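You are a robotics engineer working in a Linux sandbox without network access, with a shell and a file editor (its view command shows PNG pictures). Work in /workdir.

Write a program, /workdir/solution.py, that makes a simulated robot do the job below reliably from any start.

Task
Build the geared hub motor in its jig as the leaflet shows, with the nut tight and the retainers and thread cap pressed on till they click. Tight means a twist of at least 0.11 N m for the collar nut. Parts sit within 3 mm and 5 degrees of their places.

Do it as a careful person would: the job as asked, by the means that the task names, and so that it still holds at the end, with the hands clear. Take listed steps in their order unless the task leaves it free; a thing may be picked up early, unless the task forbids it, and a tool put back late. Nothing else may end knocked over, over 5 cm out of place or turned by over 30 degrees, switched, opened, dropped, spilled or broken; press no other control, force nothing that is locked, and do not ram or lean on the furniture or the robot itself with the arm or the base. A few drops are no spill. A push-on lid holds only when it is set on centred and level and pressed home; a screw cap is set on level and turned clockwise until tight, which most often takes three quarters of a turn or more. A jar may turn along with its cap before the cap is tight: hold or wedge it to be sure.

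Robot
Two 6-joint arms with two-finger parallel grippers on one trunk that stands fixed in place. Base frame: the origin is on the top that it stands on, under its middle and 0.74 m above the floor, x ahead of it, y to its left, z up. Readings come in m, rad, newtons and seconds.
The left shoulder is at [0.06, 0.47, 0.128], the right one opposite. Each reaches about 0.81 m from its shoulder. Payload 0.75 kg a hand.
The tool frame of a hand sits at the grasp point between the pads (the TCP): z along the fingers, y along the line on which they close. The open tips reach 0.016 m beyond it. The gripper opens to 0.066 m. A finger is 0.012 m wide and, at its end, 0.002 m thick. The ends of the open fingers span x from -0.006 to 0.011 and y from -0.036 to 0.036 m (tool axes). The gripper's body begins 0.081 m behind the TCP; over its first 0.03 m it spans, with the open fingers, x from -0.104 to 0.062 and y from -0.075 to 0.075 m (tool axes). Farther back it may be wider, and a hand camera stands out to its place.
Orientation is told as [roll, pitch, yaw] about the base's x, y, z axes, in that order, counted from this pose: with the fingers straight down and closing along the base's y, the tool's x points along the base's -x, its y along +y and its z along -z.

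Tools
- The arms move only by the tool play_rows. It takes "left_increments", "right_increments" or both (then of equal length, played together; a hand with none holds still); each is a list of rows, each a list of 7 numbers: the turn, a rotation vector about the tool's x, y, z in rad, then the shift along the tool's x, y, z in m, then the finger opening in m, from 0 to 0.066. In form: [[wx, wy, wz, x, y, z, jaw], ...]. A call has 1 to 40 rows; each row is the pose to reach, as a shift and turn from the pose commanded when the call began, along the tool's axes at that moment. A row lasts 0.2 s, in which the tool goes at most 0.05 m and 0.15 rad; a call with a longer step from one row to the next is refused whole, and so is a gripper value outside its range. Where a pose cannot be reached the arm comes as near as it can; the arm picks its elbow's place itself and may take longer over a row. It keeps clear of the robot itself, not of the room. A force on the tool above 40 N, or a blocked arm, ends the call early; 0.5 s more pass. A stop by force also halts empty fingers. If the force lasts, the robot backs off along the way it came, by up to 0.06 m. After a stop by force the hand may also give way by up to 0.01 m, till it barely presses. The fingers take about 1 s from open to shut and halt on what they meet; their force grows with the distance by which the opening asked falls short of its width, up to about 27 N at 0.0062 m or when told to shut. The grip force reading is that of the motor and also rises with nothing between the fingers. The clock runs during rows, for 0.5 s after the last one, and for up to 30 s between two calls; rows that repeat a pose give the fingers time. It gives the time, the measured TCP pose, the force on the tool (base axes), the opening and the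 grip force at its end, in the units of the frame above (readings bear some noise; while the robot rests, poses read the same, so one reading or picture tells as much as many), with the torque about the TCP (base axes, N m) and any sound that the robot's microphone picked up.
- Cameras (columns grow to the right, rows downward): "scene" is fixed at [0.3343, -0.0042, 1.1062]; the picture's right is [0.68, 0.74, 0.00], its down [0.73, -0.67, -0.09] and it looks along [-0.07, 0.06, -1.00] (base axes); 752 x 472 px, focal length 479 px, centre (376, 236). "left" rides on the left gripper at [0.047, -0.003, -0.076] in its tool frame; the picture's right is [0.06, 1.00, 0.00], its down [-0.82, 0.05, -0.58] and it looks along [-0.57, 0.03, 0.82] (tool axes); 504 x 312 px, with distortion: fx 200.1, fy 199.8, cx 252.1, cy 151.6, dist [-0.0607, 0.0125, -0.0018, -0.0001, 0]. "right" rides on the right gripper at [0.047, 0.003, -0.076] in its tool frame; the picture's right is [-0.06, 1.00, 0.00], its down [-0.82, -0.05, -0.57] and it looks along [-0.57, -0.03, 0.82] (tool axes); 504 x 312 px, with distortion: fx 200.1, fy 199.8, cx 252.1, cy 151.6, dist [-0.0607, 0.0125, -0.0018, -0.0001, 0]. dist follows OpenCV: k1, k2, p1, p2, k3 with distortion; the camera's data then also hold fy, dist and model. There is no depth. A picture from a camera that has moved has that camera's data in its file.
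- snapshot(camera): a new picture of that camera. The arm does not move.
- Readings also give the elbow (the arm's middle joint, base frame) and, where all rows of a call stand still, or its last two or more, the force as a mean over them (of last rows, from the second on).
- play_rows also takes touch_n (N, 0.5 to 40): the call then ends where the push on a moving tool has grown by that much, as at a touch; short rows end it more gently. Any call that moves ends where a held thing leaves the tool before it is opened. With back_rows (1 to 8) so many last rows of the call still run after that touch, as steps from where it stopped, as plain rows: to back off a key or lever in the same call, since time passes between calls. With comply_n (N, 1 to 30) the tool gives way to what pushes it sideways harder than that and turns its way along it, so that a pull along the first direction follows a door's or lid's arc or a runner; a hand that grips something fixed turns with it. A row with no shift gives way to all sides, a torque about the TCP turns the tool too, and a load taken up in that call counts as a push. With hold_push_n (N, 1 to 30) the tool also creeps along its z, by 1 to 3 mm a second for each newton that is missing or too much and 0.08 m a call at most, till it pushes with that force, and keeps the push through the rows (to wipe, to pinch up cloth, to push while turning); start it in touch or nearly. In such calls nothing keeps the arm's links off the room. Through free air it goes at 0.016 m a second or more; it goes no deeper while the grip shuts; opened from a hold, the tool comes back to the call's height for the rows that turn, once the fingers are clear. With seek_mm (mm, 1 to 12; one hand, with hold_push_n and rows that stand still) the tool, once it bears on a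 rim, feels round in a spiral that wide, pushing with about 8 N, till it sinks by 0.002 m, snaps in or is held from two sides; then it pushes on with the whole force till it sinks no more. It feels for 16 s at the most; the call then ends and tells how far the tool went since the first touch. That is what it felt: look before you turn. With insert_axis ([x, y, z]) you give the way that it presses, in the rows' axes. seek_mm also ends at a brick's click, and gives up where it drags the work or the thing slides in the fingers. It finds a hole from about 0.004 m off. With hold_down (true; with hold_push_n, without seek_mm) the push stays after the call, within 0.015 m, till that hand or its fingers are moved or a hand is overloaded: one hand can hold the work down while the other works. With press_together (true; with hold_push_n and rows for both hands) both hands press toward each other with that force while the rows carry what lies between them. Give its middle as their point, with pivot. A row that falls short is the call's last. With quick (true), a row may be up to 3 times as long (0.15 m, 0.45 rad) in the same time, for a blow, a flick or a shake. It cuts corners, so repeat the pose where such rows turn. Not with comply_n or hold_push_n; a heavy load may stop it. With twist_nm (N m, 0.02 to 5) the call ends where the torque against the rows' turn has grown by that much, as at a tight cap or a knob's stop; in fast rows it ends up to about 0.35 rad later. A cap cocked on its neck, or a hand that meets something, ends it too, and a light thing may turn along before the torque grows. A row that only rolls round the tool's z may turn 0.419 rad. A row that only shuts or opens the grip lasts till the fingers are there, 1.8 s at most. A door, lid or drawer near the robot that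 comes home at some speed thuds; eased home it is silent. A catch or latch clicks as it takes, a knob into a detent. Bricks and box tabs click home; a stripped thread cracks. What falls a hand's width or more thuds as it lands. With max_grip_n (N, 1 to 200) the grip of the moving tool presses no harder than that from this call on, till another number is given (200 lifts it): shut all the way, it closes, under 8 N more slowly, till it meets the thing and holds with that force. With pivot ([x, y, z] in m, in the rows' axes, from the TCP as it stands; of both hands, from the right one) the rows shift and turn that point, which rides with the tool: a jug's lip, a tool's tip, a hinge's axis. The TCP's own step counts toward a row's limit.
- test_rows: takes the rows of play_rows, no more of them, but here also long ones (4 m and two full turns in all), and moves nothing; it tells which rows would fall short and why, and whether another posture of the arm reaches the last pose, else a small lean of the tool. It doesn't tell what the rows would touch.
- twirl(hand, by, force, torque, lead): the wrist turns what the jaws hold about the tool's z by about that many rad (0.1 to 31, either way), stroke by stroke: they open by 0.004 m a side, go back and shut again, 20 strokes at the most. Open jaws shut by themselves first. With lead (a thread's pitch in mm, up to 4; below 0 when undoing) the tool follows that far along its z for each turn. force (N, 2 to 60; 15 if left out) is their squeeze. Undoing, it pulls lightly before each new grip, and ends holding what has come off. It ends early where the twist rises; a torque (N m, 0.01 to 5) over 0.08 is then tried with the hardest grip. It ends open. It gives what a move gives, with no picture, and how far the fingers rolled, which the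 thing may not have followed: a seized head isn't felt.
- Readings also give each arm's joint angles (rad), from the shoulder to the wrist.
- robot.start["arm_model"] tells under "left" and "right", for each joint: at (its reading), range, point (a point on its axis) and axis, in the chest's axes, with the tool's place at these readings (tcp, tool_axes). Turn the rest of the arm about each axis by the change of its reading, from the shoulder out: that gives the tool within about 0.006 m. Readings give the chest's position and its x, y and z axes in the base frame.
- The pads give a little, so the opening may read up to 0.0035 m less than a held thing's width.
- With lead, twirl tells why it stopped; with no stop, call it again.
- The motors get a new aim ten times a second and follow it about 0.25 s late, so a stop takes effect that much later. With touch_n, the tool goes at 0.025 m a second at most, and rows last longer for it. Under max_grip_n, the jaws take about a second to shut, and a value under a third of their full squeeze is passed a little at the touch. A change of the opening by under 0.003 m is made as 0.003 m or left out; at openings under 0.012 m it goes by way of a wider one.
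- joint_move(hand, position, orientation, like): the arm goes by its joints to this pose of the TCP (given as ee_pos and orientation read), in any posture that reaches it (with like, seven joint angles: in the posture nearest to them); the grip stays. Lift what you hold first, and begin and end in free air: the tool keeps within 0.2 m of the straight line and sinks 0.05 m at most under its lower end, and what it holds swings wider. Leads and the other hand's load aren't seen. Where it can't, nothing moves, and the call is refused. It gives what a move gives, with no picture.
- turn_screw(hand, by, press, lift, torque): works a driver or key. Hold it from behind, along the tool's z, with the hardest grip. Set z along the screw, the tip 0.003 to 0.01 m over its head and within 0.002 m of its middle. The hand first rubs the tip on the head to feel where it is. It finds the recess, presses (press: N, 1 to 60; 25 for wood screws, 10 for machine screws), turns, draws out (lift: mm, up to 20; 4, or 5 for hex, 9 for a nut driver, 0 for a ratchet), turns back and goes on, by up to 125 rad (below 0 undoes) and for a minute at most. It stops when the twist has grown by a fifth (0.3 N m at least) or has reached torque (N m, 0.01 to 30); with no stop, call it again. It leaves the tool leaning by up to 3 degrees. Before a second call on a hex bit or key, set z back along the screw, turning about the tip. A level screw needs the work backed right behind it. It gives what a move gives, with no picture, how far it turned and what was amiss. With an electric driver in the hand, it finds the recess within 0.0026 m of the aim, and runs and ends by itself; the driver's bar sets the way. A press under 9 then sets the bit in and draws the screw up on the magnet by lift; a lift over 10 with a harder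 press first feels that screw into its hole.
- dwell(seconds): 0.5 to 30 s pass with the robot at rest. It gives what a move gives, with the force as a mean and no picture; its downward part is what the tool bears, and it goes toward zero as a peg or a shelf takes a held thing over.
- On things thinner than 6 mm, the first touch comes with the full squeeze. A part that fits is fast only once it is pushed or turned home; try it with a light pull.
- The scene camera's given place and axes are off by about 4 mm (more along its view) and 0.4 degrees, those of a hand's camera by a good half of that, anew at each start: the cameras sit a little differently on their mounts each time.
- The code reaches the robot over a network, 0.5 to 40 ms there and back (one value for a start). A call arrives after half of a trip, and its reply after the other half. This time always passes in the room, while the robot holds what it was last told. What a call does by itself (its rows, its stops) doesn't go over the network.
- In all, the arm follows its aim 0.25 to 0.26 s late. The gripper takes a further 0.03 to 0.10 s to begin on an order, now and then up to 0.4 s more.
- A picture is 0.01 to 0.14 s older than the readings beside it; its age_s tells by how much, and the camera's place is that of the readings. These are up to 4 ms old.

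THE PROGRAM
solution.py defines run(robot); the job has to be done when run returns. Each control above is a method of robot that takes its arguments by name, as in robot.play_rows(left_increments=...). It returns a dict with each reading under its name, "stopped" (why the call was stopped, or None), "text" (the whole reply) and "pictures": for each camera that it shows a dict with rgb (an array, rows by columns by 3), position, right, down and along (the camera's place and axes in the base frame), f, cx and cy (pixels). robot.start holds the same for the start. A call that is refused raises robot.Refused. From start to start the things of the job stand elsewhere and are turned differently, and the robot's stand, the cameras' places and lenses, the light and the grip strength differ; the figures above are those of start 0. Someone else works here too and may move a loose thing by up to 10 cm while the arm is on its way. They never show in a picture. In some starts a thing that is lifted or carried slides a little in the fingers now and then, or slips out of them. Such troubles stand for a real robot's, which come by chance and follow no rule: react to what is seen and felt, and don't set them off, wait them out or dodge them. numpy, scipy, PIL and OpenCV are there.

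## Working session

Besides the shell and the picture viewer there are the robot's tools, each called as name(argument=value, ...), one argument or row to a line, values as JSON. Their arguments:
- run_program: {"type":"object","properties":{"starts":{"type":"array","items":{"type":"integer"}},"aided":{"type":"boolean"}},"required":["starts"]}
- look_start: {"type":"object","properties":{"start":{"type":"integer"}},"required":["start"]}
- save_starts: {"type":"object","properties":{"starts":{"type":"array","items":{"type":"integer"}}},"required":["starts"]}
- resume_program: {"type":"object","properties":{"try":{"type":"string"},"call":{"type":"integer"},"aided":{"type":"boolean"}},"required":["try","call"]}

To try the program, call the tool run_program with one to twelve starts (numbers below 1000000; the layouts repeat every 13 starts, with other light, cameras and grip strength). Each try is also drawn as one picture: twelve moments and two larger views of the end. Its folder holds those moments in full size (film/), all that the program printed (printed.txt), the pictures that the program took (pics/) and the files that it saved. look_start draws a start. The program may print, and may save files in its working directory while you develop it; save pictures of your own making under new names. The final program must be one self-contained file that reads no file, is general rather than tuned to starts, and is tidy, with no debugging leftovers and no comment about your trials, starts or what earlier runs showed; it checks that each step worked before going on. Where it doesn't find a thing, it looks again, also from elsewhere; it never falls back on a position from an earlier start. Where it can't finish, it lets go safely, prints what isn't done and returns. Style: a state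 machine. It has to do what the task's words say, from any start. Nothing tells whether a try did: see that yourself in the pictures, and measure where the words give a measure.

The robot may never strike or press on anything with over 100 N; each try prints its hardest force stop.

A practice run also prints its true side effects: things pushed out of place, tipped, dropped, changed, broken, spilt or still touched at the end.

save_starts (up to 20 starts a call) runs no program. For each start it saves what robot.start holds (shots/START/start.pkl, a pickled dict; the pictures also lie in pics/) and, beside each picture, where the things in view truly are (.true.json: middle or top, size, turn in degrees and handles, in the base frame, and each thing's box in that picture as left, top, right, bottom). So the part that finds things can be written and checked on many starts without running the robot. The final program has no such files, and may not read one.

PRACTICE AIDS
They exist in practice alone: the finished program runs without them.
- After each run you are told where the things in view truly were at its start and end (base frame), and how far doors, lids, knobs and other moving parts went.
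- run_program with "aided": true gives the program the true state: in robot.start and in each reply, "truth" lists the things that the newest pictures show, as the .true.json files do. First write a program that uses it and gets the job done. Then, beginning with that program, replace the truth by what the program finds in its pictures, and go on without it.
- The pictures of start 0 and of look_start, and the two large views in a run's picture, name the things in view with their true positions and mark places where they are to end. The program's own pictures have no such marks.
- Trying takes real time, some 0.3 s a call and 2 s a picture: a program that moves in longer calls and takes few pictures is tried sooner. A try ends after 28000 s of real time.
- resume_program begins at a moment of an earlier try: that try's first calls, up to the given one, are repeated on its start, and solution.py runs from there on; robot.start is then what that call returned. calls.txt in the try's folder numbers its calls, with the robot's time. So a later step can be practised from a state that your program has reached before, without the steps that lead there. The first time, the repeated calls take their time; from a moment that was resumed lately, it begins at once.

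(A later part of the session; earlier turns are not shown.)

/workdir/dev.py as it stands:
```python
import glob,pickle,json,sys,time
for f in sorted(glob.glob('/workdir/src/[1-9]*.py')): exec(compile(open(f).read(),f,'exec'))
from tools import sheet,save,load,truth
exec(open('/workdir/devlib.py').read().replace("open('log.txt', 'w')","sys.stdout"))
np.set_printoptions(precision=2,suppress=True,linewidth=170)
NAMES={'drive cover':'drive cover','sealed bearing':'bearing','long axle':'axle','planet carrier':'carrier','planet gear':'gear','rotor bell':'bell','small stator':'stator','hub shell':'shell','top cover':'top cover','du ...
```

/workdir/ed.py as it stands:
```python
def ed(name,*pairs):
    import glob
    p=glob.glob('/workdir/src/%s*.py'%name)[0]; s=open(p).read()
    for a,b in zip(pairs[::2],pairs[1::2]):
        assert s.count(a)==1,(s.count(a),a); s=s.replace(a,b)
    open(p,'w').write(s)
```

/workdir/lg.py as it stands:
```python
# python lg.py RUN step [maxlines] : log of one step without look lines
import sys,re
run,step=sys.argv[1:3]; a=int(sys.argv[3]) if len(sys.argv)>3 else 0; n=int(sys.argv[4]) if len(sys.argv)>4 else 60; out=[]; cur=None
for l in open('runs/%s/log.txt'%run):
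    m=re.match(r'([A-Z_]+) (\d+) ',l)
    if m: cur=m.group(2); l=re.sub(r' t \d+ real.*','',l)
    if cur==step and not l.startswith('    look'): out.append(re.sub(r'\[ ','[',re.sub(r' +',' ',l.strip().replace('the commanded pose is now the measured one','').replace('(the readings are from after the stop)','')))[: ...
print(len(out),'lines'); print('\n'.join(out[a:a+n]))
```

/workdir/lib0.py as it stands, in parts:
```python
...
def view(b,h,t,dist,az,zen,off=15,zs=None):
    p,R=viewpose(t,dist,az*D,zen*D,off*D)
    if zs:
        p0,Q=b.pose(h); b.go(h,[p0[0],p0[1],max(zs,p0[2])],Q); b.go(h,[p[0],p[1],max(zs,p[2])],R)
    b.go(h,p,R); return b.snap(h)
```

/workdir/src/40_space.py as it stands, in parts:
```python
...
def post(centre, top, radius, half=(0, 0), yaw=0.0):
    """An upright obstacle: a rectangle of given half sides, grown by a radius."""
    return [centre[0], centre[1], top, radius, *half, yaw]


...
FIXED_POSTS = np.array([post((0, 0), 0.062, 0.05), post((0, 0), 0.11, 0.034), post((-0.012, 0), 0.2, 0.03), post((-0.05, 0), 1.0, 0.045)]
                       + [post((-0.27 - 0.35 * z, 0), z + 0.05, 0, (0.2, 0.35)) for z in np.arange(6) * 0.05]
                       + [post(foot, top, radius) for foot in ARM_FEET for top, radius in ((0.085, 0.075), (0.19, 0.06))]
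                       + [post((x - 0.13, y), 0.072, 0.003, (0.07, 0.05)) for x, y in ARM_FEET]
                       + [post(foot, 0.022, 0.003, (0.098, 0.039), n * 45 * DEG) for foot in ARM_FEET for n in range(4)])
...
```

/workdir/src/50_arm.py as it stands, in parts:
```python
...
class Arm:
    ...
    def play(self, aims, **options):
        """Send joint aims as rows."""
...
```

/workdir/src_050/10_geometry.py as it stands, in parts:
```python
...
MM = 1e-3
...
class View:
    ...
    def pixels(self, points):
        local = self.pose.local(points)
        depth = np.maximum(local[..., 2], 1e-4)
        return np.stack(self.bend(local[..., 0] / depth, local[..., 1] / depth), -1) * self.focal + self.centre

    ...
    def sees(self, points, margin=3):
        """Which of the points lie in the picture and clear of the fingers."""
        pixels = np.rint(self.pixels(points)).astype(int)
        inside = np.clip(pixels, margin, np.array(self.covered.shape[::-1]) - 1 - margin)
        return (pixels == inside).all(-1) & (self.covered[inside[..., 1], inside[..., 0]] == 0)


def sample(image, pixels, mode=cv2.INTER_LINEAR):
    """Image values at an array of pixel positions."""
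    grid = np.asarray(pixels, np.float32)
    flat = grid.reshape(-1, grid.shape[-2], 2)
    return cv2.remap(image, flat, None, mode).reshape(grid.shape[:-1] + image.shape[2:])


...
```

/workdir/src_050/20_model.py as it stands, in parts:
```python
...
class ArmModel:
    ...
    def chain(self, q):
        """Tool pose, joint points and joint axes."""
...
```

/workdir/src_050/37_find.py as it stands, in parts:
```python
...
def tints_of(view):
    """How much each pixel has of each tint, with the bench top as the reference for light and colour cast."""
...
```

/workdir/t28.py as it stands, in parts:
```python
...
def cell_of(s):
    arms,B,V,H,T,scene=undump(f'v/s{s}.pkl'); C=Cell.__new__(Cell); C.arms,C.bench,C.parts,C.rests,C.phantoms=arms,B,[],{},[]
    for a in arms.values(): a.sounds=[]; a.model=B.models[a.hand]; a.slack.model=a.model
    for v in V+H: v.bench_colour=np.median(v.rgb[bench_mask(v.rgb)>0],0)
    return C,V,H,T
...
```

View /workdir/v/a.png

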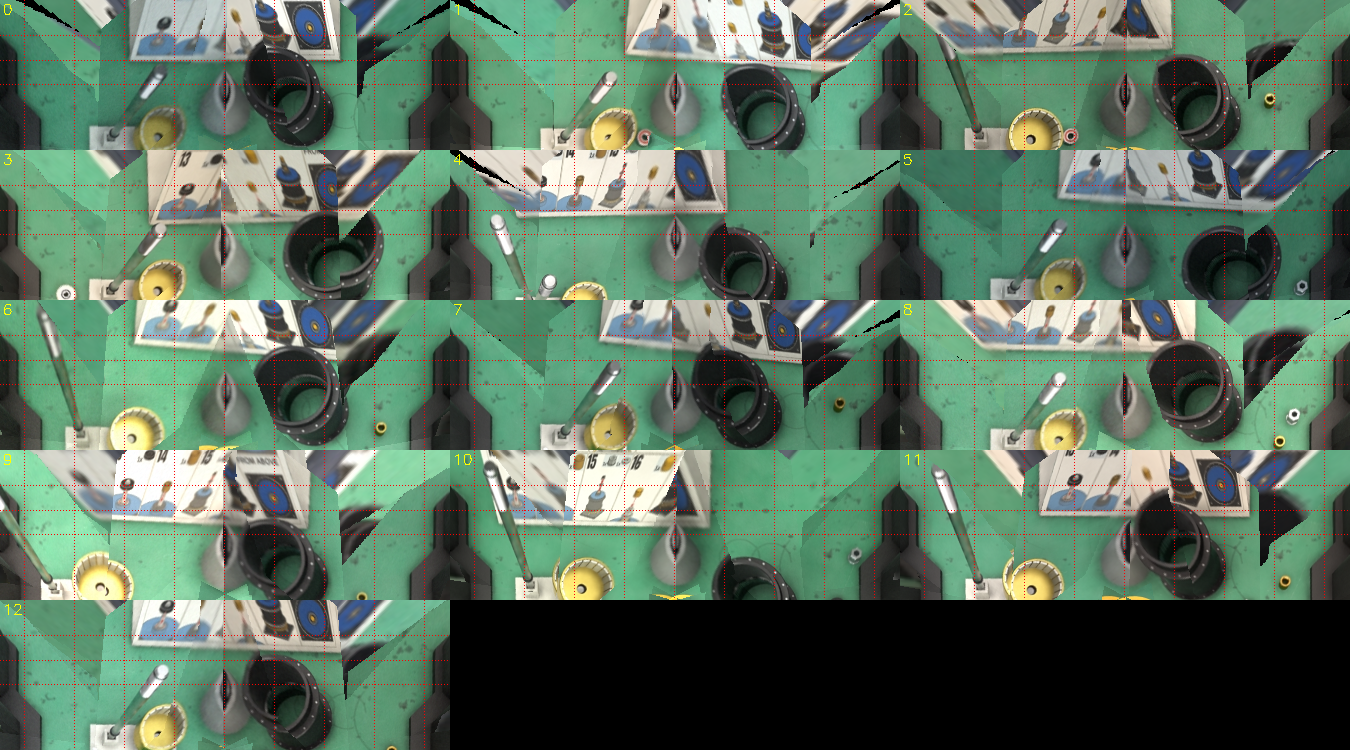

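```bash
cd /workdir; cat ed.py; cat t28.py; grep -n "BENCH_LOW\b" src/20_model.py | head -3; grep -n "def sample" -A8 src/*.py; python - <<'E'
from ed import ed
ed('40','''# The camera pole, the leaflet that leans back behind it, and the arms' feet with their boxes and eight-sided plates.''','''# The camera pole, and the arms' feet with their boxes and eight-sided plates.''',
'''                       + [post((-0.27 - 0.35 * z, 0), z + 0.05, 0, (0.2, 0.35)) for z in np.arange(6) * 0.05]
''','',
'''def box_points(''','''def fixed_posts(views):
    """All that stands fixed. The leaflet leans back behind the pole, as far to the sides as no view shows the bench there."""
    line = np.linspace([-0.16, -0.33, 0], [-0.16, 0.33, 0], 67)
    bare = sum((view.sees(line) * (sample(tints_of(view)[..., 0].copy(), view.pixels(line[None]))[0] > 0.8) for view in views), np.zeros(67))
    right, left = line[bare == 0 if (bare == 0).any() else slice(None), 1][[0, -1]]
    leaflet = [post((-0.27 - 0.35 * z, (left + right) / 2), z + 0.05, 0, (0.2, (left - right) / 2 + 0.025)) for z in np.arange(6) * 0.05]
    return np.array([*FIXED_POSTS, *leaflet])


def box_points(''')
ed('70','''        self.parts, self.rests, self.phantoms = [], {}, []
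''','''        self.parts, self.rests, self.phantoms = [], {}, []
        self.fixed = fixed_posts([])
''','''np.array([*FIXED_POSTS, *itertools.chain(*self.rests''','''np.array([*self.fixed, *itertools.chain(*self.rests''',
'''taken = np.array([*FIXED_POSTS,''','''taken = np.array([*self.fixed,''',
'''        self.parts, self.rests = [], {}
        self.take_stock''','''        self.parts, self.rests, self.fixed = [], {}, fixed_posts(views)
        self.take_stock''')
E
cat > t63.py <<'E'
from t28 import *
for s in range(13):
    C,V,H,T=cell_of(s)
    o=[]
    for vs in (H,V):
        p=fixed_posts(vs)[-1]; o.append('%4.0f..%4.0f'%((p[1]-p[5])*1e3,(p[1]+p[5])*1e3))
    print(s,len(H),len(V),o)
E
python t63.py
```

```text
def ed(name,*pairs):
    import glob
    p=glob.glob('/workdir/src/%s*.py'%name)[0]; s=open(p).read()
    for a,b in zip(pairs[::2],pairs[1::2]):
        assert s.count(a)==1,(s.count(a),a); s=s.replace(a,b)
    open(p,'w').write(s)
from dev import *
def cell_of(s):
    arms,B,V,H,T,scene=undump(f'v/s{s}.pkl'); C=Cell.__new__(Cell); C.arms,C.bench,C.parts,C.rests,C.phantoms=arms,B,[],{},[]
    for a in arms.values(): a.sounds=[]; a.model=B.models[a.hand]; a.slack.model=a.model
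    for v in V+H: v.bench_colour=np.median(v.rgb[bench_mask(v.rgb)>0],0)
    return C,V,H,T
if __name__=='__main__':
  SUP={}; _bf=best_fit
  import dev
  def bf(views,o,g,f,tries=600):
      r=_bf(views,o,g,f,tries); SUP[id(r.pose)]=r.support; SUP[len(SUP)]=r; return r
  dev.best_fit=bf
  for s in map(int,sys.argv[2:]):
    C,V,H,T=cell_of(s); t0=time.time(); C.take_stock(H if sys.argv[1]=='h' else V); off=undump('v/known.pkl')[s][0]; bad=[]
    for t in T:
        k=NAMES[t['name']]; d=min([np.linalg.norm((p.pose.p-off-t['centre'])[:2]) for p in C.having(k)],default=9)
        if d>.0045: bad.append('%s %.1f'%(k,d*1000))
    ax=C.having('axle')
    print(s,'%.0fs'%(time.time()-t0),'missing',C.missing(),'bad',bad,'axle',ax and (round(yaw_of(ax[0].pose)/DEG,1),round(tilt_of(ax[0].pose)/DEG,1)),'jig %.1f'%(wrap(yaw_of(C.parts[0].pose),np.pi/2)/DEG),' '.join('%s%d'%(p.kind[:3],SUP[id(p.pose)]*100) for p in C.parts if SUP[id(p.pose)]<.55),flush=True)
    if sys.argv[1]!='h': dump(f'v/cell{s}.pkl',(C.parts,C.rests))
15:BENCH_LOW, BENCH_HIGH = np.array([-0.10, -0.56]), np.array([0.43, 0.56])
128:    low, high = np.maximum(foot - reach, BENCH_LOW), np.minimum(foot + reach, BENCH_HIGH)
src/10_geometry.py:166:def sample(image, pixels, mode=cv2.INTER_LINEAR):
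src/10_geometry.py-167-    """Image values at an array of pixel positions."""
src/10_geometry.py-168-    grid = np.asarray(pixels, np.float32)
src/10_geometry.py-169-    flat = grid.reshape(-1, grid.shape[-2], 2)
src/10_geometry.py-170-    return cv2.remap(image, flat, None, mode).reshape(grid.shape[:-1] + image.shape[2:])
src/10_geometry.py-171-
src/10_geometry.py-172-
src/10_geometry.py-173-def level_grid(low, high, pitch, z):
src/10_geometry.py-174-    xs, ys = np.arange(low[0], high[0], pitch), np.arange(low[1], high[1], pitch)
0 14 30 ['-275.. 315', '-215.. 245']
1 14 30 ['-335.. 355', '-115.. 345']
2 14 30 ['-355.. 115', '-355.. 115']
3 14 30 ['-255.. 355', '-175.. 285']
4 14 30 ['-355.. 125', '-335.. 125']
5 14 30 ['-155.. 355', '-155.. 305']
6 14 30 ['-205.. 325', '-205.. 265']
7 14 30 ['-175.. 355', '-175.. 295']
8 14 30 ['-345.. 355', '-305.. 155']
9 14 30 ['-355.. 275', '-255.. 185']
10 14 30 ['-355..  85', '-355..  85']
11 14 30 ['-265.. 355', '-195.. 265']
12 14 30 ['-205.. 305', '-205.. 255']
```

```bash
cd /workdir; python - <<'E'
from ed import ed
ed('40','''    bare = sum((view.sees(line) * (sample(tints_of(view)[..., 0].copy(), view.pixels(line[None]))[0] > 0.8) for view in views), np.zeros(67))
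    right, left = line[bare == 0 if (bare == 0).any() else slice(None), 1][[0, -1]]
''','''    hidden = np.ones(len(line), bool)
    for view in views:
        hidden &= ~view.sees(line) | (sample(tints_of(view)[..., 0].copy(), view.pixels(line)) < 0.8)
    right, left = (line[hidden] if hidden.any() else line)[[0, -1], 1]
''')
ed('50','''        for _ in range(4):
            self.play([self.aim] * 2, max_grip_n=force)
            if jaw == 0 or abs(self.width - jaw) < 2 * MM:
                break
''','''        self.play([self.aim] * 2, max_grip_n=force)
''')
E
sed -i 's/    return C,V,H,T/    C.fixed=fixed_posts(V)\n    return C,V,H,T/' t28.py; git -C /workdir status 2>/dev/null | head -1; diff src_050/50_arm.py src/50_arm.py | head -70; cat exp/trace.py devlib.py; for s in 10 2 6; do python t30.py $s & done; wait
```

```text
19c19,20
< WAIST_GAP = 0.125
---
> FOOT_GAP = 0.016
> FOOT_PROBES = np.array([[2, 39, -13, 93], [2, -39, -13, 93], [-2, 33, -86, 123], [-2, -33, -86, 123]]) * MM
179,184c180,183
<     def waist_gap(self, pose):
<         """How far the hand keeps from the axis of its own arm's foot."""
<         cloud = hand_balls(OPEN)
<         points = pose.apply(cloud[:, :3]) - at_height(self.shoulder, 0)
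<         beside = (points[:, 2] > 0.035) & (points[:, 2] < 0.2)
<         return (np.hypot(*points[beside, :2].T) - cloud[beside, 3]).min(initial=1)
---
>     def foot_gap(self, pose):
>         """About how much nearer to its own arm's foot the robot lets the hand come."""
>         x, y, z = (pose.apply(FOOT_PROBES[:, :3]) - at_height(self.shoulder, 0)).T
>         return (np.hypot(np.maximum(np.hypot(x, y) - 0.035, 0), np.maximum(z - 0.057, 0)) - FOOT_PROBES[:, 3]).min()
189c188
<         return max((pose.moved(way * by) for way in ways), key=lambda higher: min(self.waist_gap(higher), WAIST_GAP))
---
>         return max((pose.moved(way * by) for way in ways), key=lambda higher: min(self.foot_gap(higher), FOOT_GAP))
197,198c196,198
<         """Whether the robot would let the hand go through some nearby poses."""
<         aims = [q + self.slack.lead(q) for q in map(self.joints_for, goals)]
---
>         """Whether the robot would let the hand go through some nearby poses, even a little nearer to the arm's foot."""
>         nearer = [goal.moved(-5 * MM * heading(self.bearing(goal.p))) for goal in goals]
>         aims = [q + self.slack.lead(q) for q in map(self.joints_for, nearer)]
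321c321
<         cloud = np.vstack([hand_balls(round(max(self.width, self.jaw), 3)), self.load])
---
>         cloud = np.vstack([solid_hand(round(max(self.width, self.jaw), 3)), self.load])
326c326
<                     and gaps(cloud, pose, posts).min() > least and self.waist_gap(pose) > closest)
---
>                     and gaps(cloud, pose, posts).min() > least and self.foot_gap(pose) > closest)
332c332
<         closest = min(WAIST_GAP, *(self.waist_gap(pose) - 1 * MM for pose in (leaving, entrance)))
---
>         closest = min(FOOT_GAP, *(self.foot_gap(pose) - 1 * MM for pose in (leaving, entrance)))
350,353c350
<         for _ in range(4):
<             self.play([self.aim] * 2, max_grip_n=force)
<             if jaw == 0 or abs(self.width - jaw) < 2 * MM:
<                 break
---
>         self.play([self.aim] * 2, max_grip_n=force)


# ---- development harness: logging, tiles, checkpoints
NAMES={'drive cover':'drive cover','sealed bearing':'bearing','long axle':'axle','planet carrier':'carrier','planet gear':'gear','rotor bell':'bell','small stator':'stator','hub shell':'shell','top cover':'top cover','dust seal':'seal','brass spacer':'spacer','thick washer':'washer','gear retainer':'retainer','collar nut':'nut','thread cap':'cap'}
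class T: moves=[]; B=None; map=None; shots={}; events=[]; t0=time.time(); fits=[]; last=None
def to_map(p):
    if T.map is None: return np.array(p,float)
    return T.map.apply(p)
def truth_of(view,kind,near):
    c=[t for t in getattr(view,'truth',None) or [] if NAMES.get(t['name'])==kind]
    if not c: return None
    return min(c,key=lambda t:np.linalg.norm(to_map(t['centre'])-near))
_snap=Arm.snapshot
def snapshot(self):
    v=_snap(self); v.truth=self.robot.rec[-1][2].get('truth'); v.n=self.robot.n; T.last=v; return v
Arm.snapshot=snapshot
_locate=BenchMap.locate
def locate(self,view):
    before=view.pose; r=_locate(self,view)
    log('    look',view.hand,'#%d'%view.n,'n%d'%r[0],'jump',view.pose.minus(before)[:3]*1000,'left',view.pose.minus(self.models[view.hand].true_camera(view.q))[:3]*1000); return r
BenchMap.locate=locate
_outline_of=Cell.outline_of
def outline_of(self,*parts):
    f=_outline_of(self,*parts); f.kind=parts[0].kind; return f
Cell.outline_of=outline_of
_best=best_fit
def best_fit(views,outline_of,guesses,loose,tries=600):
    fit=_best(views,outline_of,guesses,loose,tries); B=T.B
    if B.state in (State.SURVEY,) or not views: return fit
    kind=getattr(outline_of,'kind',None) or B.part.kind
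    sh=SHAPES[kind]; c=fit.pose.apply(UP*sh.height/2); t=truth_of(views[-1],kind,c); g=min(guesses,key=lambda g:np.linalg.norm(fit.pose.minus(g)*[1,1,1,.01,.01,.01])); d=fit.pose.minus(g)
    log('    fit',kind,'s%.2f'%fit.support,'n%d'%fit.count,'at',np.round(fit.pose.p*1000,1),'d',np.round(d[:3]*1000,1),np.round(d[3:]/DEG,1),'tilt %.1f'%(tilt_of(fit.pose)/DEG),'' if t is None else 'ERR %s tilt %s'%(np.round((c-to_map(t['centre']))*1000,1),t['tilt']))
    T.fits.append(dict(step=B.done,state=B.state.name,kind=kind,pose=fit.pose,guess=g,support=fit.support,views=[v.n for v in views],truth=t and dict(t,centre=to_map(t['centre'])),tries=tries,hand=views[0].pose@B.cell.arms[views[0].hand].model.fingers))
    for v in views:
        if v.n not in T.shots:
            w=slim(v); w.rgb=cv2.imencode('.png',v.rgb,[cv2.IMWRITE_PNG_COMPRESSION,1])[1]; w.covered=cv2.imencode('.png',v.covered)[1]; w.stains=w.looks=None; T.shots[v.n]=w
    return fit
_play=Arm.play
def play(self,aims,**k):
    n=len(self.sounds); q0,a0=self.q,self.aim
    try: _play(self,aims,**k)
    finally:
        B=T.B; txt=''
        T.moves.append(dict(n=self.robot.n,hand=self.hand,q0=q0,a0=a0,aims=np.array(aims[-12:]),q=self.q,F=self.force,T=self.torque,state=B.state.name,step=B.done,held=len(self.load)>0,slack=self.slack.state.copy(),by=sys._getframe(1).f_code.co_name+'/'+sys._getframe(2).f_code.co_name))
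        if B.plan is not None and B.plan.arm is self and B.state.name in ('GRASP','ALIGN','INSERT','RELEASE','PRESS','TIGHTEN','RECOVER'):
            if B.part.status is Status.HELD: h=B.carried(); txt='part %s tilt %.1f'%(np.round(B.plan.seat.pose.local(h.p)*[1e3,1e3,0]+[0,0,h.p[2]*1e3],1),tilt_of(B.plan.seat.pose.inverse()@h)/DEG)
            else: p=self.pose.apply(TIP); txt='tip %s'%np.round((p-at_height(B.part.pose.p,0))*1e3,1)
            log('      %d'%self.robot.n,txt,'F',self.force,'T %.2f'%self.torque[2],'w %.1f'%(self.width*1e3),self.sounds[n:] or '')
        elif self.sounds[n:]: log('      heard',self.sounds[n:])
Arm.play=play
def short(e):
    e=str(e)
    for k,v in (('passed its limit','FORCE'),('left the tool','SLIP'),('blocked','BLOCK'),('fell short','SHORT'),('no free way','NOWAY')):
        if k in e: return v
    return e[-22:].replace(' ','_')
def wrapped(name):
    f=getattr(Builder,name)
    def g(self):
        if name=='choose' and self.visits[State.CHOOSE]==1: checkpoint(self); save_shots()
        log(name.upper(),self.done,STEPS[min(self.done,len(STEPS)-1)].kind,'call',self.robot.n,'t %.0f'%self.robot.rec[-1][2].get('time_s',0) if self.robot.rec else '','real %.0f'%(time.time()-T.t0))
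        try: r=f(self)
        except (Setback,self.robot.Refused) as e:
            log('  SETBACK',e); T.events.append('%d%s:%s'%(self.done,name[:4],short(e))); raise
        if name=='survey': after_survey(self)
        if name=='choose' and r is State.REACH:
            p=self.plan; a=p.arm.stance(p.grasp); b=p.arm.stance(p.hand(p.seat.pose.p[2])); log('  plan',p.arm.hand,'to',p.seat.step.base,'m%.1f'%p.merit,'at',np.round(p.part.pose.p*1e3),'lean %.0f twist %.0f -> %.0f'%(a[5]/DEG,a[3]/DEG,b[3]/DEG))
        if r is State.SEARCH and name!='choose' or (name=='insert' and r is not State.RELEASE) or name in('search','set_aside') or (name=='press' and self.visits[State.PRESS]>1) or (name=='reach' and r is State.CHOOSE) or (name=='check' and r is State.CHECK): T.events.append('%d%s'%(self.done,name[:4]))
        if name=='check' and r is State.CHOOSE and self.plan is not None: T.events.append('%dASTRAY'%self.done); log('  ASTRAY')
        if name=='choose' and r is State.REACH and self.plan.seat.step.base=='bench': T.events.append('%ddetour'%self.done)
        if name=='search': log('  missing',self.cell.missing(),'truth',[(t['name'],t['centre'],t['tilt']) for t in (T.last.truth or []) if NAMES.get(t['name'])==self.step.kind])
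        return r
    setattr(Builder,name,g)
for _s in State:
    if _s is not State.FINISH: wrapped(_s.name.lower())
def after_survey(B):
    tr={}
    for name,k,o in B.robot.rec:
        for t in o.get('truth') or []: tr[t['name'],round(t['centre'][0],2),round(t['centre'][1],2)]=t
    log('  parts',[(p.kind,*np.round(p.pose.p[:2]*1e3).astype(int).tolist()) for p in B.cell.parts],'missing',B.cell.missing())
    pairs=[(t['centre'][:2],p.pose.p[:2]) for t in tr.values() for p in B.cell.having(NAMES.get(t['name'])) if np.linalg.norm(p.pose.p[:2]-t['centre'][:2])<.018 and p.kind not in('axle','shell')]
    if len(pairs)>4:
        a,b=np.array(pairs).transpose(1,0,2); ca,cb=a.mean(0),b.mean(0); a0,b0=a-ca,b-cb; ang=np.arctan2((a0[:,0]*b0[:,1]-a0[:,1]*b0[:,0]).sum(),(a0*b0).sum()); R=turn(UP*ang); sc=np.linalg.norm(b0)/np.linalg.norm(a0); R[:2]*=sc
        T.map=Pose(np.r_[cb,0]-R@np.r_[ca,0],R); log('  map',T.map.p*1e3,ang/DEG,'scale %.4f'%sc,'rms',np.std(T.map.apply(np.c_[a,0*a[:,0]])[:,:2]-b)*1e3)
def slim(v):
    v=copy.copy(v); v.blurred=None; return v
def checkpoint(B):
    full=B.cell.bench.views; B.cell.bench.views=[slim(v) for v in full]
    for v in B.cell.bench.views: v.rgb=v.covered=None; v.looks=v.looks.astype(np.float32)
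    dump('ck%02d.pkl'%B.done,(B,B.robot.n,T.map)); B.cell.bench.views=full
def save_shots():
    dump('fits.pkl',(T.fits,T.shots)); dump('moves.pkl',T.moves)
RESUME=None; UNTIL=99; EXPERIMENT=None
def run(robot):
    robot=Spy(robot)
    try:
        if RESUME:
            B,robot.n,T.map=undump(RESUME,robot); B.visits[State.CHOOSE]=0
            for a in B.cell.arms.values(): assert np.abs(np.array(robot.start[a.hand+'_ee_pos'])-a.read.p).max()<.004,'replay diverged'
        else: B=Builder(robot)
        T.B=B; del STEPS[UNTIL:]; (EXPERIMENT or Builder.run)(B)
    except Exception:
        import traceback; print(traceback.format_exc()[-500:]); log(traceback.format_exc())
    save_shots(); print('calls',robot.n,'real %.0f cpu %.0f mem %d'%(time.time()-T.t0,time.process_time(),__import__('resource').getrusage(0).ru_maxrss/1000),' '.join(k+('x%d'%n if n>1 else '') for k,n in ((k,len(list(g))) for k,g in itertools.groupby(T.events)))[-300:])


# ---- development only
import pickle, time, sys, os
np.set_printoptions(precision=2, suppress=True, linewidth=200)
_LOG = open('log.txt', 'w')
def log(*a): print(*a, file=_LOG, flush=True)
class Spy:
    def __init__(s, robot): s.r = robot; s.start = robot.start; s.n = 0; s.Refused = robot.Refused; s.rec = []
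    def __getattr__(s, name):
        def f(**k):
            o = getattr(s.r, name)(**k); s.n += 1
            s.rec.append((name, k, {a: b for a, b in o.items() if a != 'pictures'}))
            return o
        return f
class _P(pickle.Pickler):
    def persistent_id(s, o): return 'robot' if isinstance(o, Spy) else None
    def reducer_override(s, o):
        if isinstance(o, View): o.blurred = None
        if isinstance(o, type) and globals().get(o.__name__) is o and o.__module__ == Pose.__module__: return (eval, (o.__name__,))
        return NotImplemented
def dump(path, obj):
    with open(path, 'wb') as f: _P(f).dump(obj)
def undump(path, spy=None):
    class U(pickle.Unpickler):
        def persistent_load(s, i): return spy
        def find_class(s, m, n):
            if n == 'eval': return lambda k: globals()[k]
            return super().find_class(m, n)
    return U(open(path, 'rb')).load()
def overlay(v, shape, pose, size=330, pad=1.2, extra=(), centre=None, r=None):
    c = pose.apply([0, 0, shape.height / 2]) if centre is None else centre; u = v.pixels(c)
    r = (r or np.hypot(shape.radius, shape.height / 2)) * 200 / v.pose.local(c)[2] * pad
    g = np.stack(np.meshgrid(np.linspace(r, -r, size), np.linspace(r, -r, size)), -1) + u
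    im = sample(v.rgb, g, cv2.INTER_CUBIC)[..., ::-1].copy()
    for (sh, P), col in zip([(shape, pose)] + list(extra), [(255, 0, 255), (255, 255, 0), (0, 128, 255)]):
        o = sh.outline(v, P)
        if len(o.points):
            for p in v.pixels(P.apply(o.points)): cv2.circle(im, tuple(np.int32(np.clip((r - (p - u)) / 2 / r * (size - 1), -999, 999) * 16)), 16, col, -1, cv2.LINE_AA, 4)
    return im
2 34s bell r-40 m4.0|stat l20 m3.9 T7.3/8.6
6 36s bell r-40 m4.0|stat l20 m3.8 T8.0/8.6
10 37s bell r-40 m4.0|stat l20 m3.8 T7.8/8.6|top  l-0 m4.2 T5.1/8.3
```

```bash
cd /workdir
ALL=1 python t30.py 10 | tr '|' '\n' | tail -3; python lg.py 050_start34 18 | cut -c1-170 | head -120
```

```text
wash l-0 m4.3 pl-0
nut l-30 m3.7 wr
cap l-0 m4.3 pl-0
284 lines
CHOOSE 18 nut call 882
plan left to axle m3.6 at [15. 334. 0.] lean -30 twist 42 -> -76
REACH 18 nut call 882
fit nut s0.67 n102 at [14.9 334. 0. ] d [-0.5 0. 0. ] [0. 0. 0.6] tilt 0.0
GRASP 18 nut call 885
886 tip [3.3 -6.1 23.7] F [-0.1 -0.5 1.4] T 0.00 w 33.9
887 tip [-0.1 1.9 8. ] F [0.5 -1. 2. ] T -0.01 w 33.9
888 tip [-0.2 3.2 7.4] F [0.6 -1.1 0. ] T 0.04 w 33.9
889 tip [-1.1 2.6 7.3] F [0.2 -1.6 -0.4] T -0.05 w 33.9
890 tip [-0.8 2.3 7.3] F [0.8 -0.8 0.7] T -0.02 w 20.0
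fit nut s0.60 n81 at [15. 334. 0.] d [0.1 0. 0. ] [0. 0. 0.9] tilt 0.0
892 tip [8.5 -18.3 47. ] F [0. -0.6 -3. ] T 0.05 w 20.0
CARRY 18 nut call 892
fit nut s0.59 n81 at [24.1 313.5 39.6] d [0. -0. 0.1] [-0.1 -0. 0.1] tilt 0.4
fit nut s0.78 n81 at [22.3 317.9 39.5] d [-1.9 4.4 -0. ] [20.5 9. 0.3] tilt 22.4
ALIGN 18 nut call 895
fit nut s0.79 n81 at [175.6 40.3 210.9] d [0. -0. -0.] [-0.3 0.4 0.2] tilt 1.0
fit nut s0.79 n81 at [175.4 40.2 210.9] d [-0.1 -0.1 -0. ] [-0.7 1.2 0.3] tilt 1.8
897 part [-0.4 -0.7 202.6] tilt 0.2 F [1.3 -4.6 1.9] T 0.01 w 20.0
898 part [0.3 -0.6 202. ] tilt 0.2 F [0.3 -2.7 -0.5] T -0.01 w 20.0
899 part [-0.1 -0.1 202.1] tilt 0.1 F [0.7 -6.2 2.3] T 0.01 w 20.0
INSERT 18 nut call 899
900 part [-0. 0.1 200.5] tilt 0.1 F [1. -4.5 2.7] T 0.00 w 20.0
901 part [-0.4 -0.8 199.5] tilt 0.3 F [1.5 -4.4 6. ] T -0.02 w 20.0
902 part [-0.3 -0.9 199.5] tilt 0.3 F [1.9 -1.6 7.6] T 0.02 w 20.0
903 part [-0.3 -1. 199.4] tilt 0.3 F [1.6 -1.5 11.5] T 0.03 w 20.0
904 part [0.2 -0.3 206.6] tilt 0.1 F [-1.3 5.3 -3.1] T -0.02 w 20.0
ALIGN 18 nut call 904
fit nut s0.78 n81 at [176.8 40.4 207. ] d [0.2 0.1 0. ] [0.4 -0.8 0.1] tilt 0.6
fit nut s0.78 n81 at [177.1 40.6 207.3] d [0.4 0.2 0.4] [0.8 -1.7 0.1] tilt 1.6
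906 part [-0.7 0.7 201.7] tilt 0.1 F [1.2 -6.6 2.4] T 0.05 w 20.0
907 part [0.6 -0.5 201.7] tilt 0.2 F [0.4 -1.7 -0.8] T 0.01 w 20.0
908 part [0.6 -0.3 201.7] tilt 0.2 F [1. -0.8 -0.8] T -0.03 w 20.0
909 part [-0.6 -0.4 201.7] tilt 0.1 F [0.7 -4.7 0.7] T 0.01 w 20.0
910 part [-0.3 -0.3 201.7] tilt 0.1 F [0.3 -2.7 -0.5] T -0.02 w 20.0
INSERT 18 nut call 910
911 part [0. -0.9 199.5] tilt 0.1 F [1.1 -5.7 1.8] T -0.01 w 20.0
912 part [0.2 -0.9 199.4] tilt 0.4 F [1.5 -5.5 3.5] T -0.01 w 20.0
913 part [1. -0. 199.7] tilt 0.2 F [0.4 3.3 1.6] T 0.03 w 20.0
914 part [0.6 -0.4 199.6] tilt 0.0 F [-1.2 5.4 3.4] T -0.03 w 20.0
915 part [0.5 -0.8 199.4] tilt 0.1 F [-0.6 3.5 10.3] T -0.02 w 20.0
916 part [0.4 0. 206.9] tilt 0.3 F [-1.3 3.1 -2. ] T 0.01 w 20.0
ALIGN 18 nut call 916
fit nut s0.78 n81 at [176.5 40.3 207.1] d [0.1 0. 0. ] [0.1 -0.5 0. ] tilt 0.3
fit nut s0.78 n81 at [176.7 40.4 207.3] d [0.2 0.1 0.2] [0.4 -1. 0. ] tilt 0.9
918 part [-0.5 -1.2 202. ] tilt 0.1 F [0.4 -0.6 2. ] T 0.03 w 20.0
INSERT 18 nut call 918
919 part [-0.1 -1.7 199.4] tilt 0.2 F [2.1 -6.4 1. ] T 0.02 w 20.0
920 part [0.3 -1.2 199.3] tilt 0.2 F [1.1 -6.4 3.5] T 0.06 w 20.0
921 part [0.1 -1.4 199.4] tilt 0.4 F [0.9 -0.1 4. ] T 0.00 w 20.0
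922 part [1.5 -3.2 194.8] tilt 0.7 F [-0.4 5.2 -2.7] T 0.00 w 20.0
923 part [0.9 -3.6 192.4] tilt 0.1 F [2. -4.7 2. ] T 0.05 w 20.0
924 part [0.9 -3.7 191.4] tilt 0.1 F [0.2 5.2 2.5] T 0.01 w 20.0
925 part [0.9 -3.6 191.1] tilt 0.1 F [2.4 -4. 5. ] T -0.02 w 20.0
926 part [0.7 -3.8 191.1] tilt 0.4 F [2.3 -1.4 11.2] T -0.01 w 20.0
927 part [1.9 -3.2 191. ] tilt 0.2 F [1. 4.2 4.3] T -0.02 w 20.0
928 part [0.7 -3.4 190.9] tilt 0.2 F [0. 8.5 6.9] T 0.06 w 20.0
929 part [0.8 -3.4 190.9] tilt 0.3 F [1.8 -1. 14. ] T 0.01 w 20.0
930 part [1.1 -1.4 199.3] tilt 0.2 F [0. 5.2 -2.5] T -0.01 w 20.0
ALIGN 18 nut call 930
```

```bash
cd /workdir; cat tf.py | head -30; python tf.py 050_start34 step=18 max=24 cols=8 size=170 pad=2.2
```

```text
# python tf.py RUN filter... : tiles of fits (filter: step=8 state=CHECK kind=retainer pad=3 max=12)
from dev import *
run=sys.argv[1]; opt=dict(a.split('=') for a in sys.argv[2:])
def loadfits(run):
    F,V=undump('runs/%s/fits.pkl'%run)
    for v in V.values(): v.rgb=cv2.imdecode(v.rgb,1); v.covered=cv2.imdecode(v.covered,0); v.blurred=None
    return F,V
if __name__=='__main__':
    F,V=loadfits(run); ims=[]
    for f in F:
        if all(str(f[k]) in opt[k].split(',') for k in ('step','state','kind') if k in opt) and int(opt.get('from',0))<=f['views'][0]<=int(opt.get('to',1e9)):
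            for n in f['views']:
                im=overlay(V[n],SHAPES[f['kind']],f['pose'],int(opt.get('size',300)),float(opt.get('pad',1.5)))
                cv2.putText(im,'%d %s %s s%.2f'%(n,f['state'][:5],f['kind'],f['support']),(3,14),0,.45,(0,255,0),1); ims.append(im)
    print(len(ims)); sheet(ims[:int(opt.get('max',16))],'v/tf.png',int(opt.get('cols',4)),1)
41
```

View /workdir/v/tf.png

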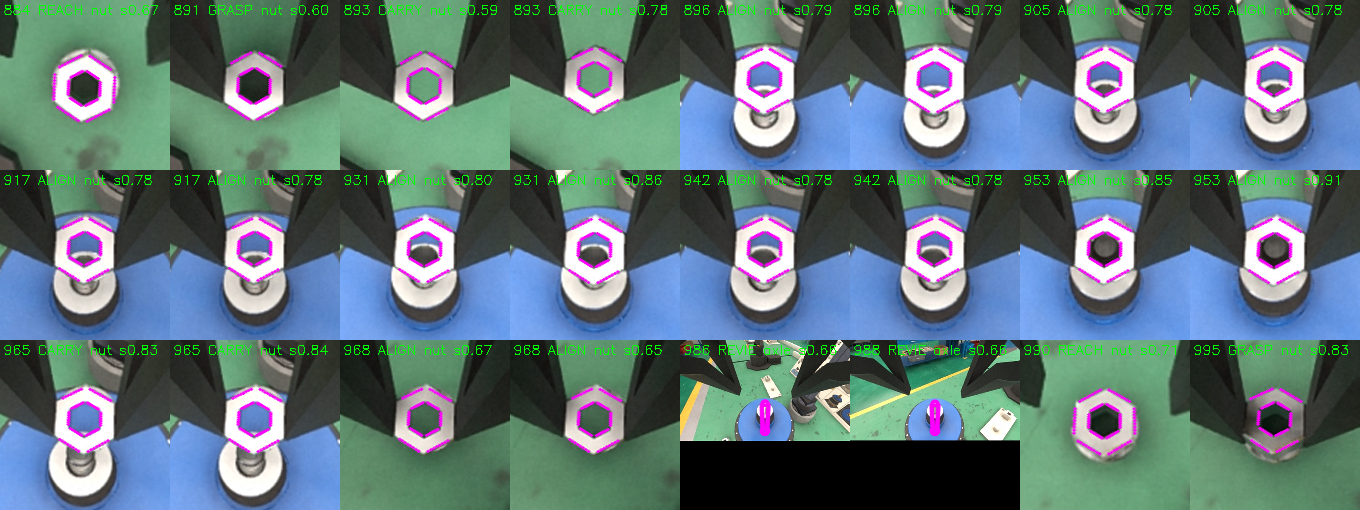

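```bash
cd /workdir; cat src/35_shapes.py | grep -v '^$' | cut -c1-260; python tf.py 050_start34 step=18 max=4 cols=4 size=380 pad=1.2
```

```text
# ---------------------------------------------------------------- the parts' shapes (mm, from the middle of the underside)
ANY = np.zeros(3)
LIGHT = np.array([1, 1, 1]) / 3
PALE = np.array([0.6, 0, 0.4])
RED = np.array([0.7, -0.5, -0.2])
YELLOW = np.array([0.6, 0.1, -0.7])
BLUE = np.array([-0.2, -0.5, 0.7])
def circle(radius, z, inside, centre=(0, 0)):
    """A level circle; inside is the colour that grows across it towards its middle."""
    angles = np.linspace(0, 2 * np.pi, 8 if radius < 2 else 24 if radius < 6.5 else 48 if radius < 25 else 90, endpoint=False)
    out = np.c_[np.cos(angles), np.sin(angles), 0 * angles]
    return Outline((radius * out + [*centre, z]) * MM, np.cross(UP, out), -inside)
def polygon(sides, across, z, inside):
    """A level regular polygon with one flat facing y."""
    corners = [heading((2 * n - 1) * np.pi / sides + np.pi / 2) * across / 2 / np.cos(np.pi / sides) + UP * z
               for n in range(sides + 1)]
    return Outline.join([segment((0.85 * a + 0.15 * b) * MM, (0.15 * a + 0.85 * b) * MM, 7 + int(across / 10), -inside)
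                         for a, b in zip(corners, corners[1:])])
class Shape:
    """Tubes (bore, radius, bottom, top) that make up a body, its edges, and flanks and rims that show only as a silhouette."""
    def __init__(self, tubes, edges, flanks=(), rims=()):
        self.tubes = np.array(tubes, float) * MM
        self.edges, self.flanks, self.rims = Outline.join(edges), flanks, rims
        self.radius, self.height = self.tubes[:, 1].max(), self.tubes[:, 3].max()
    def hides(self, points, eye):
        """Which of the points lie behind the body; all in the body's own axes."""
        bore, radius, bottom, top = (self.tubes + np.array([1, -1, 1, -1]) * 0.2 * MM).T[..., None]
        way = unit(eye - points) + 1e-9
        first, last = np.maximum(np.sort([(z - points[:, 2]) / way[:, 2] for z in (bottom, top)], 0), 0.7 * MM)
        nearest = np.clip(-(points * way)[:, :2].sum(1) / (way[:, :2] ** 2).sum(1), first, last)
        r = np.linalg.norm(points[:, :2] + np.array([nearest, first, last])[..., None] * way[:, :2], axis=-1)
        return ((last > first) & (r[0] < radius) & (r.max(0) > bore)).any(0)
    def outline(self, view, pose):
        eye = pose.local(view.pose.p)
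        pieces = [self.edges] + [rim.only(((eye - rim.points) * rim.points)[:, :2].sum(1) < 0) for rim in self.rims]
        for radius, bottom, top, inside, *centre in self.flanks:
            middle = np.array([*(centre or (0, 0)), 0]) * MM
            gap = (eye - middle)[:2]
            if np.linalg.norm(gap) > 2 * radius * MM:
                for side in (-1, 1):
                    foot = middle + radius * MM * heading(
                        np.arctan2(gap[1], gap[0]) + side * np.arccos(radius * MM / np.linalg.norm(gap)))
                    ends = [foot + UP * bottom * MM, foot + UP * top * MM][::side]
                    pieces.append(segment(*ends, int(np.clip((top - bottom) / 1.5, 4, 30)), -inside))
        outline = Outline.join(pieces)
        outline = outline.only(view.sees(pose.apply(outline.points)))
        return outline.only(~self.hides(outline.points, eye))
PIN_CIRCLE, PIN_TOP = 30.0, 29.0
PINS = [PIN_CIRCLE * heading(n * 120 * DEG)[:2] for n in range(3)]
SHAPES = {
    "jig": Shape([(48, 65.4, 32, 40), (57.4, 65.4, 40, 44), (0, 13.5, 8, 38)],
                 [circle(48, 39.9, -YELLOW), circle(48, 32, -YELLOW), circle(65.4, 43.6, YELLOW), circle(65.4, 32.2, YELLOW),
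                  polygon(4, 27.8, 38.3, LIGHT), polygon(4, 14.7, 38.3, -LIGHT), polygon(4, 151, 7, -LIGHT)]),
    "drive cover": Shape([(9, 57, 0, 5), (9, 50.8, 5, 9.8), (16.1, 20.5, 9.8, 18)],
                         [circle(56.8, 4.8, PALE), circle(9.1, 9.8, -PALE), circle(20.6, 17.8, ANY)]),
    "bearing": Shape([(6.2, 16, 0, 10)],
                     [circle(9.3, 9.8, -RED), circle(12.9, 9.8, RED), circle(15.3, 9.8, PALE)]),
    "axle": Shape([(0, 6, 0, 186), (0, 8.5, 48, 51)],
                  [circle(8.4, 50.7, -LIGHT), circle(8.4, 48.3, -LIGHT), circle(4.4, 186, ANY)],
                  [(5.9, 30, 45, ANY), (5.9, 55, 105, ANY), (5.9, 107, 157, ANY), (5.9, 160, 183, ANY)]),
    "carrier": Shape([(6.1, 42, 0, 10), (6.1, 8, 10, 38)],
                     [circle(42, 9.1, ANY), circle(18.9, 10, -LIGHT), circle(20.6, 10, LIGHT), circle(6.1, 37.8, -LIGHT)]
                     + [circle(3.7, PIN_TOP - 1, LIGHT, pin) for pin in PINS],
                     [(3.8, 13, 26, ANY, *pin) for pin in PINS]),
    "gear": Shape([(4, 17, 0, 12)],
                  [circle(7.1, 12, LIGHT), circle(9.4, 12, -LIGHT), circle(5.1, 12, -LIGHT), circle(17.4, 12, PALE)]),
    "retainer": Shape([(0, 7, 0.7, 8.3), (0, 6, 0, 9)],
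                      [circle(5.8, 9.3, ANY), circle(6.7, 0.7, RED)], [(7, 1, 8, RED)], [circle(6.9, 8.4, RED)]),
    "bell": Shape([(8.8, 14, 0, 22), (8.8, 45, 22, 25), (36, 42, 26, 49), (42, 45, 26, 50)],
                  [circle(41.2, 50.1, -YELLOW), circle(38.8, 49.3, -LIGHT), circle(8, 25.2, -YELLOW)], rims=[circle(44.4, 50.7, YELLOW)]),
    "stator": Shape([(6.1, 37, 5, 20), (6.1, 13, 0, 36.5)],
                    [circle(12.8, 36.4, LIGHT), circle(6.2, 37.6, -LIGHT), circle(37.2, 4.9, -LIGHT)], rims=[circle(37.1, 20.5, -LIGHT)]),
    "shell": Shape([(52, 57, 0, 91), (57, 67, 79, 82), (57, 67, 9, 12), (48.5, 52, 27, 42)],
                   [circle(66.85, 81, -LIGHT), circle(66.85, 10, -LIGHT), circle(56.8, 90.8, LIGHT), circle(52.2, 91, -LIGHT),
                    circle(51.5, 1.5, LIGHT), circle(48.4, 26.5, -LIGHT)]
                   + [circle(1.3, 82, LIGHT, 62 * heading(n * 20 * DEG)[:2]) for n in range(18)], [(57, 16, 74, -LIGHT)]),
    "top cover": Shape([(13.7, 57, 0, 5), (16, 20.5, 6, 15.5)],
                       [circle(57.1, 5, BLUE), circle(17.5, 15.7, -LIGHT), circle(14, 0.5, ANY)]),
    "seal": Shape([(6, 18, 0.5, 8)],
                  [circle(17.9, 0.5, -LIGHT), circle(6.1, 1, LIGHT)], [(18, 1, 7.5, -LIGHT)], [circle(17.9, 7.8, -LIGHT)]),
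    "spacer": Shape([(6.2, 10, 0, 14)],
                    [circle(9.9, 13.6, YELLOW), circle(6.6, 13.6, -YELLOW)], [(10, 1, 12, YELLOW)]),
    "washer": Shape([(6.9, 15, 0, 4)],
                    [circle(14.8, 3.8, ANY), circle(7, 3.9, -LIGHT)]),
    "nut": Shape([(5.5, 12, 0, 2.5), (5.5, 10.5, 2.5, 13.5)],
                 [polygon(6, 20.6, 13.5, PALE), polygon(6, 10.8, 13.5, -PALE)]),
    "cap": Shape([(0, 9, 0.5, 13.4), (0, 8, 0, 14)],
                 [circle(7.9, 14.2, ANY), circle(8.8, 0.5, YELLOW)], [(9, 1, 13, YELLOW)], [circle(8.9, 13.4, YELLOW)]),
}
41
```

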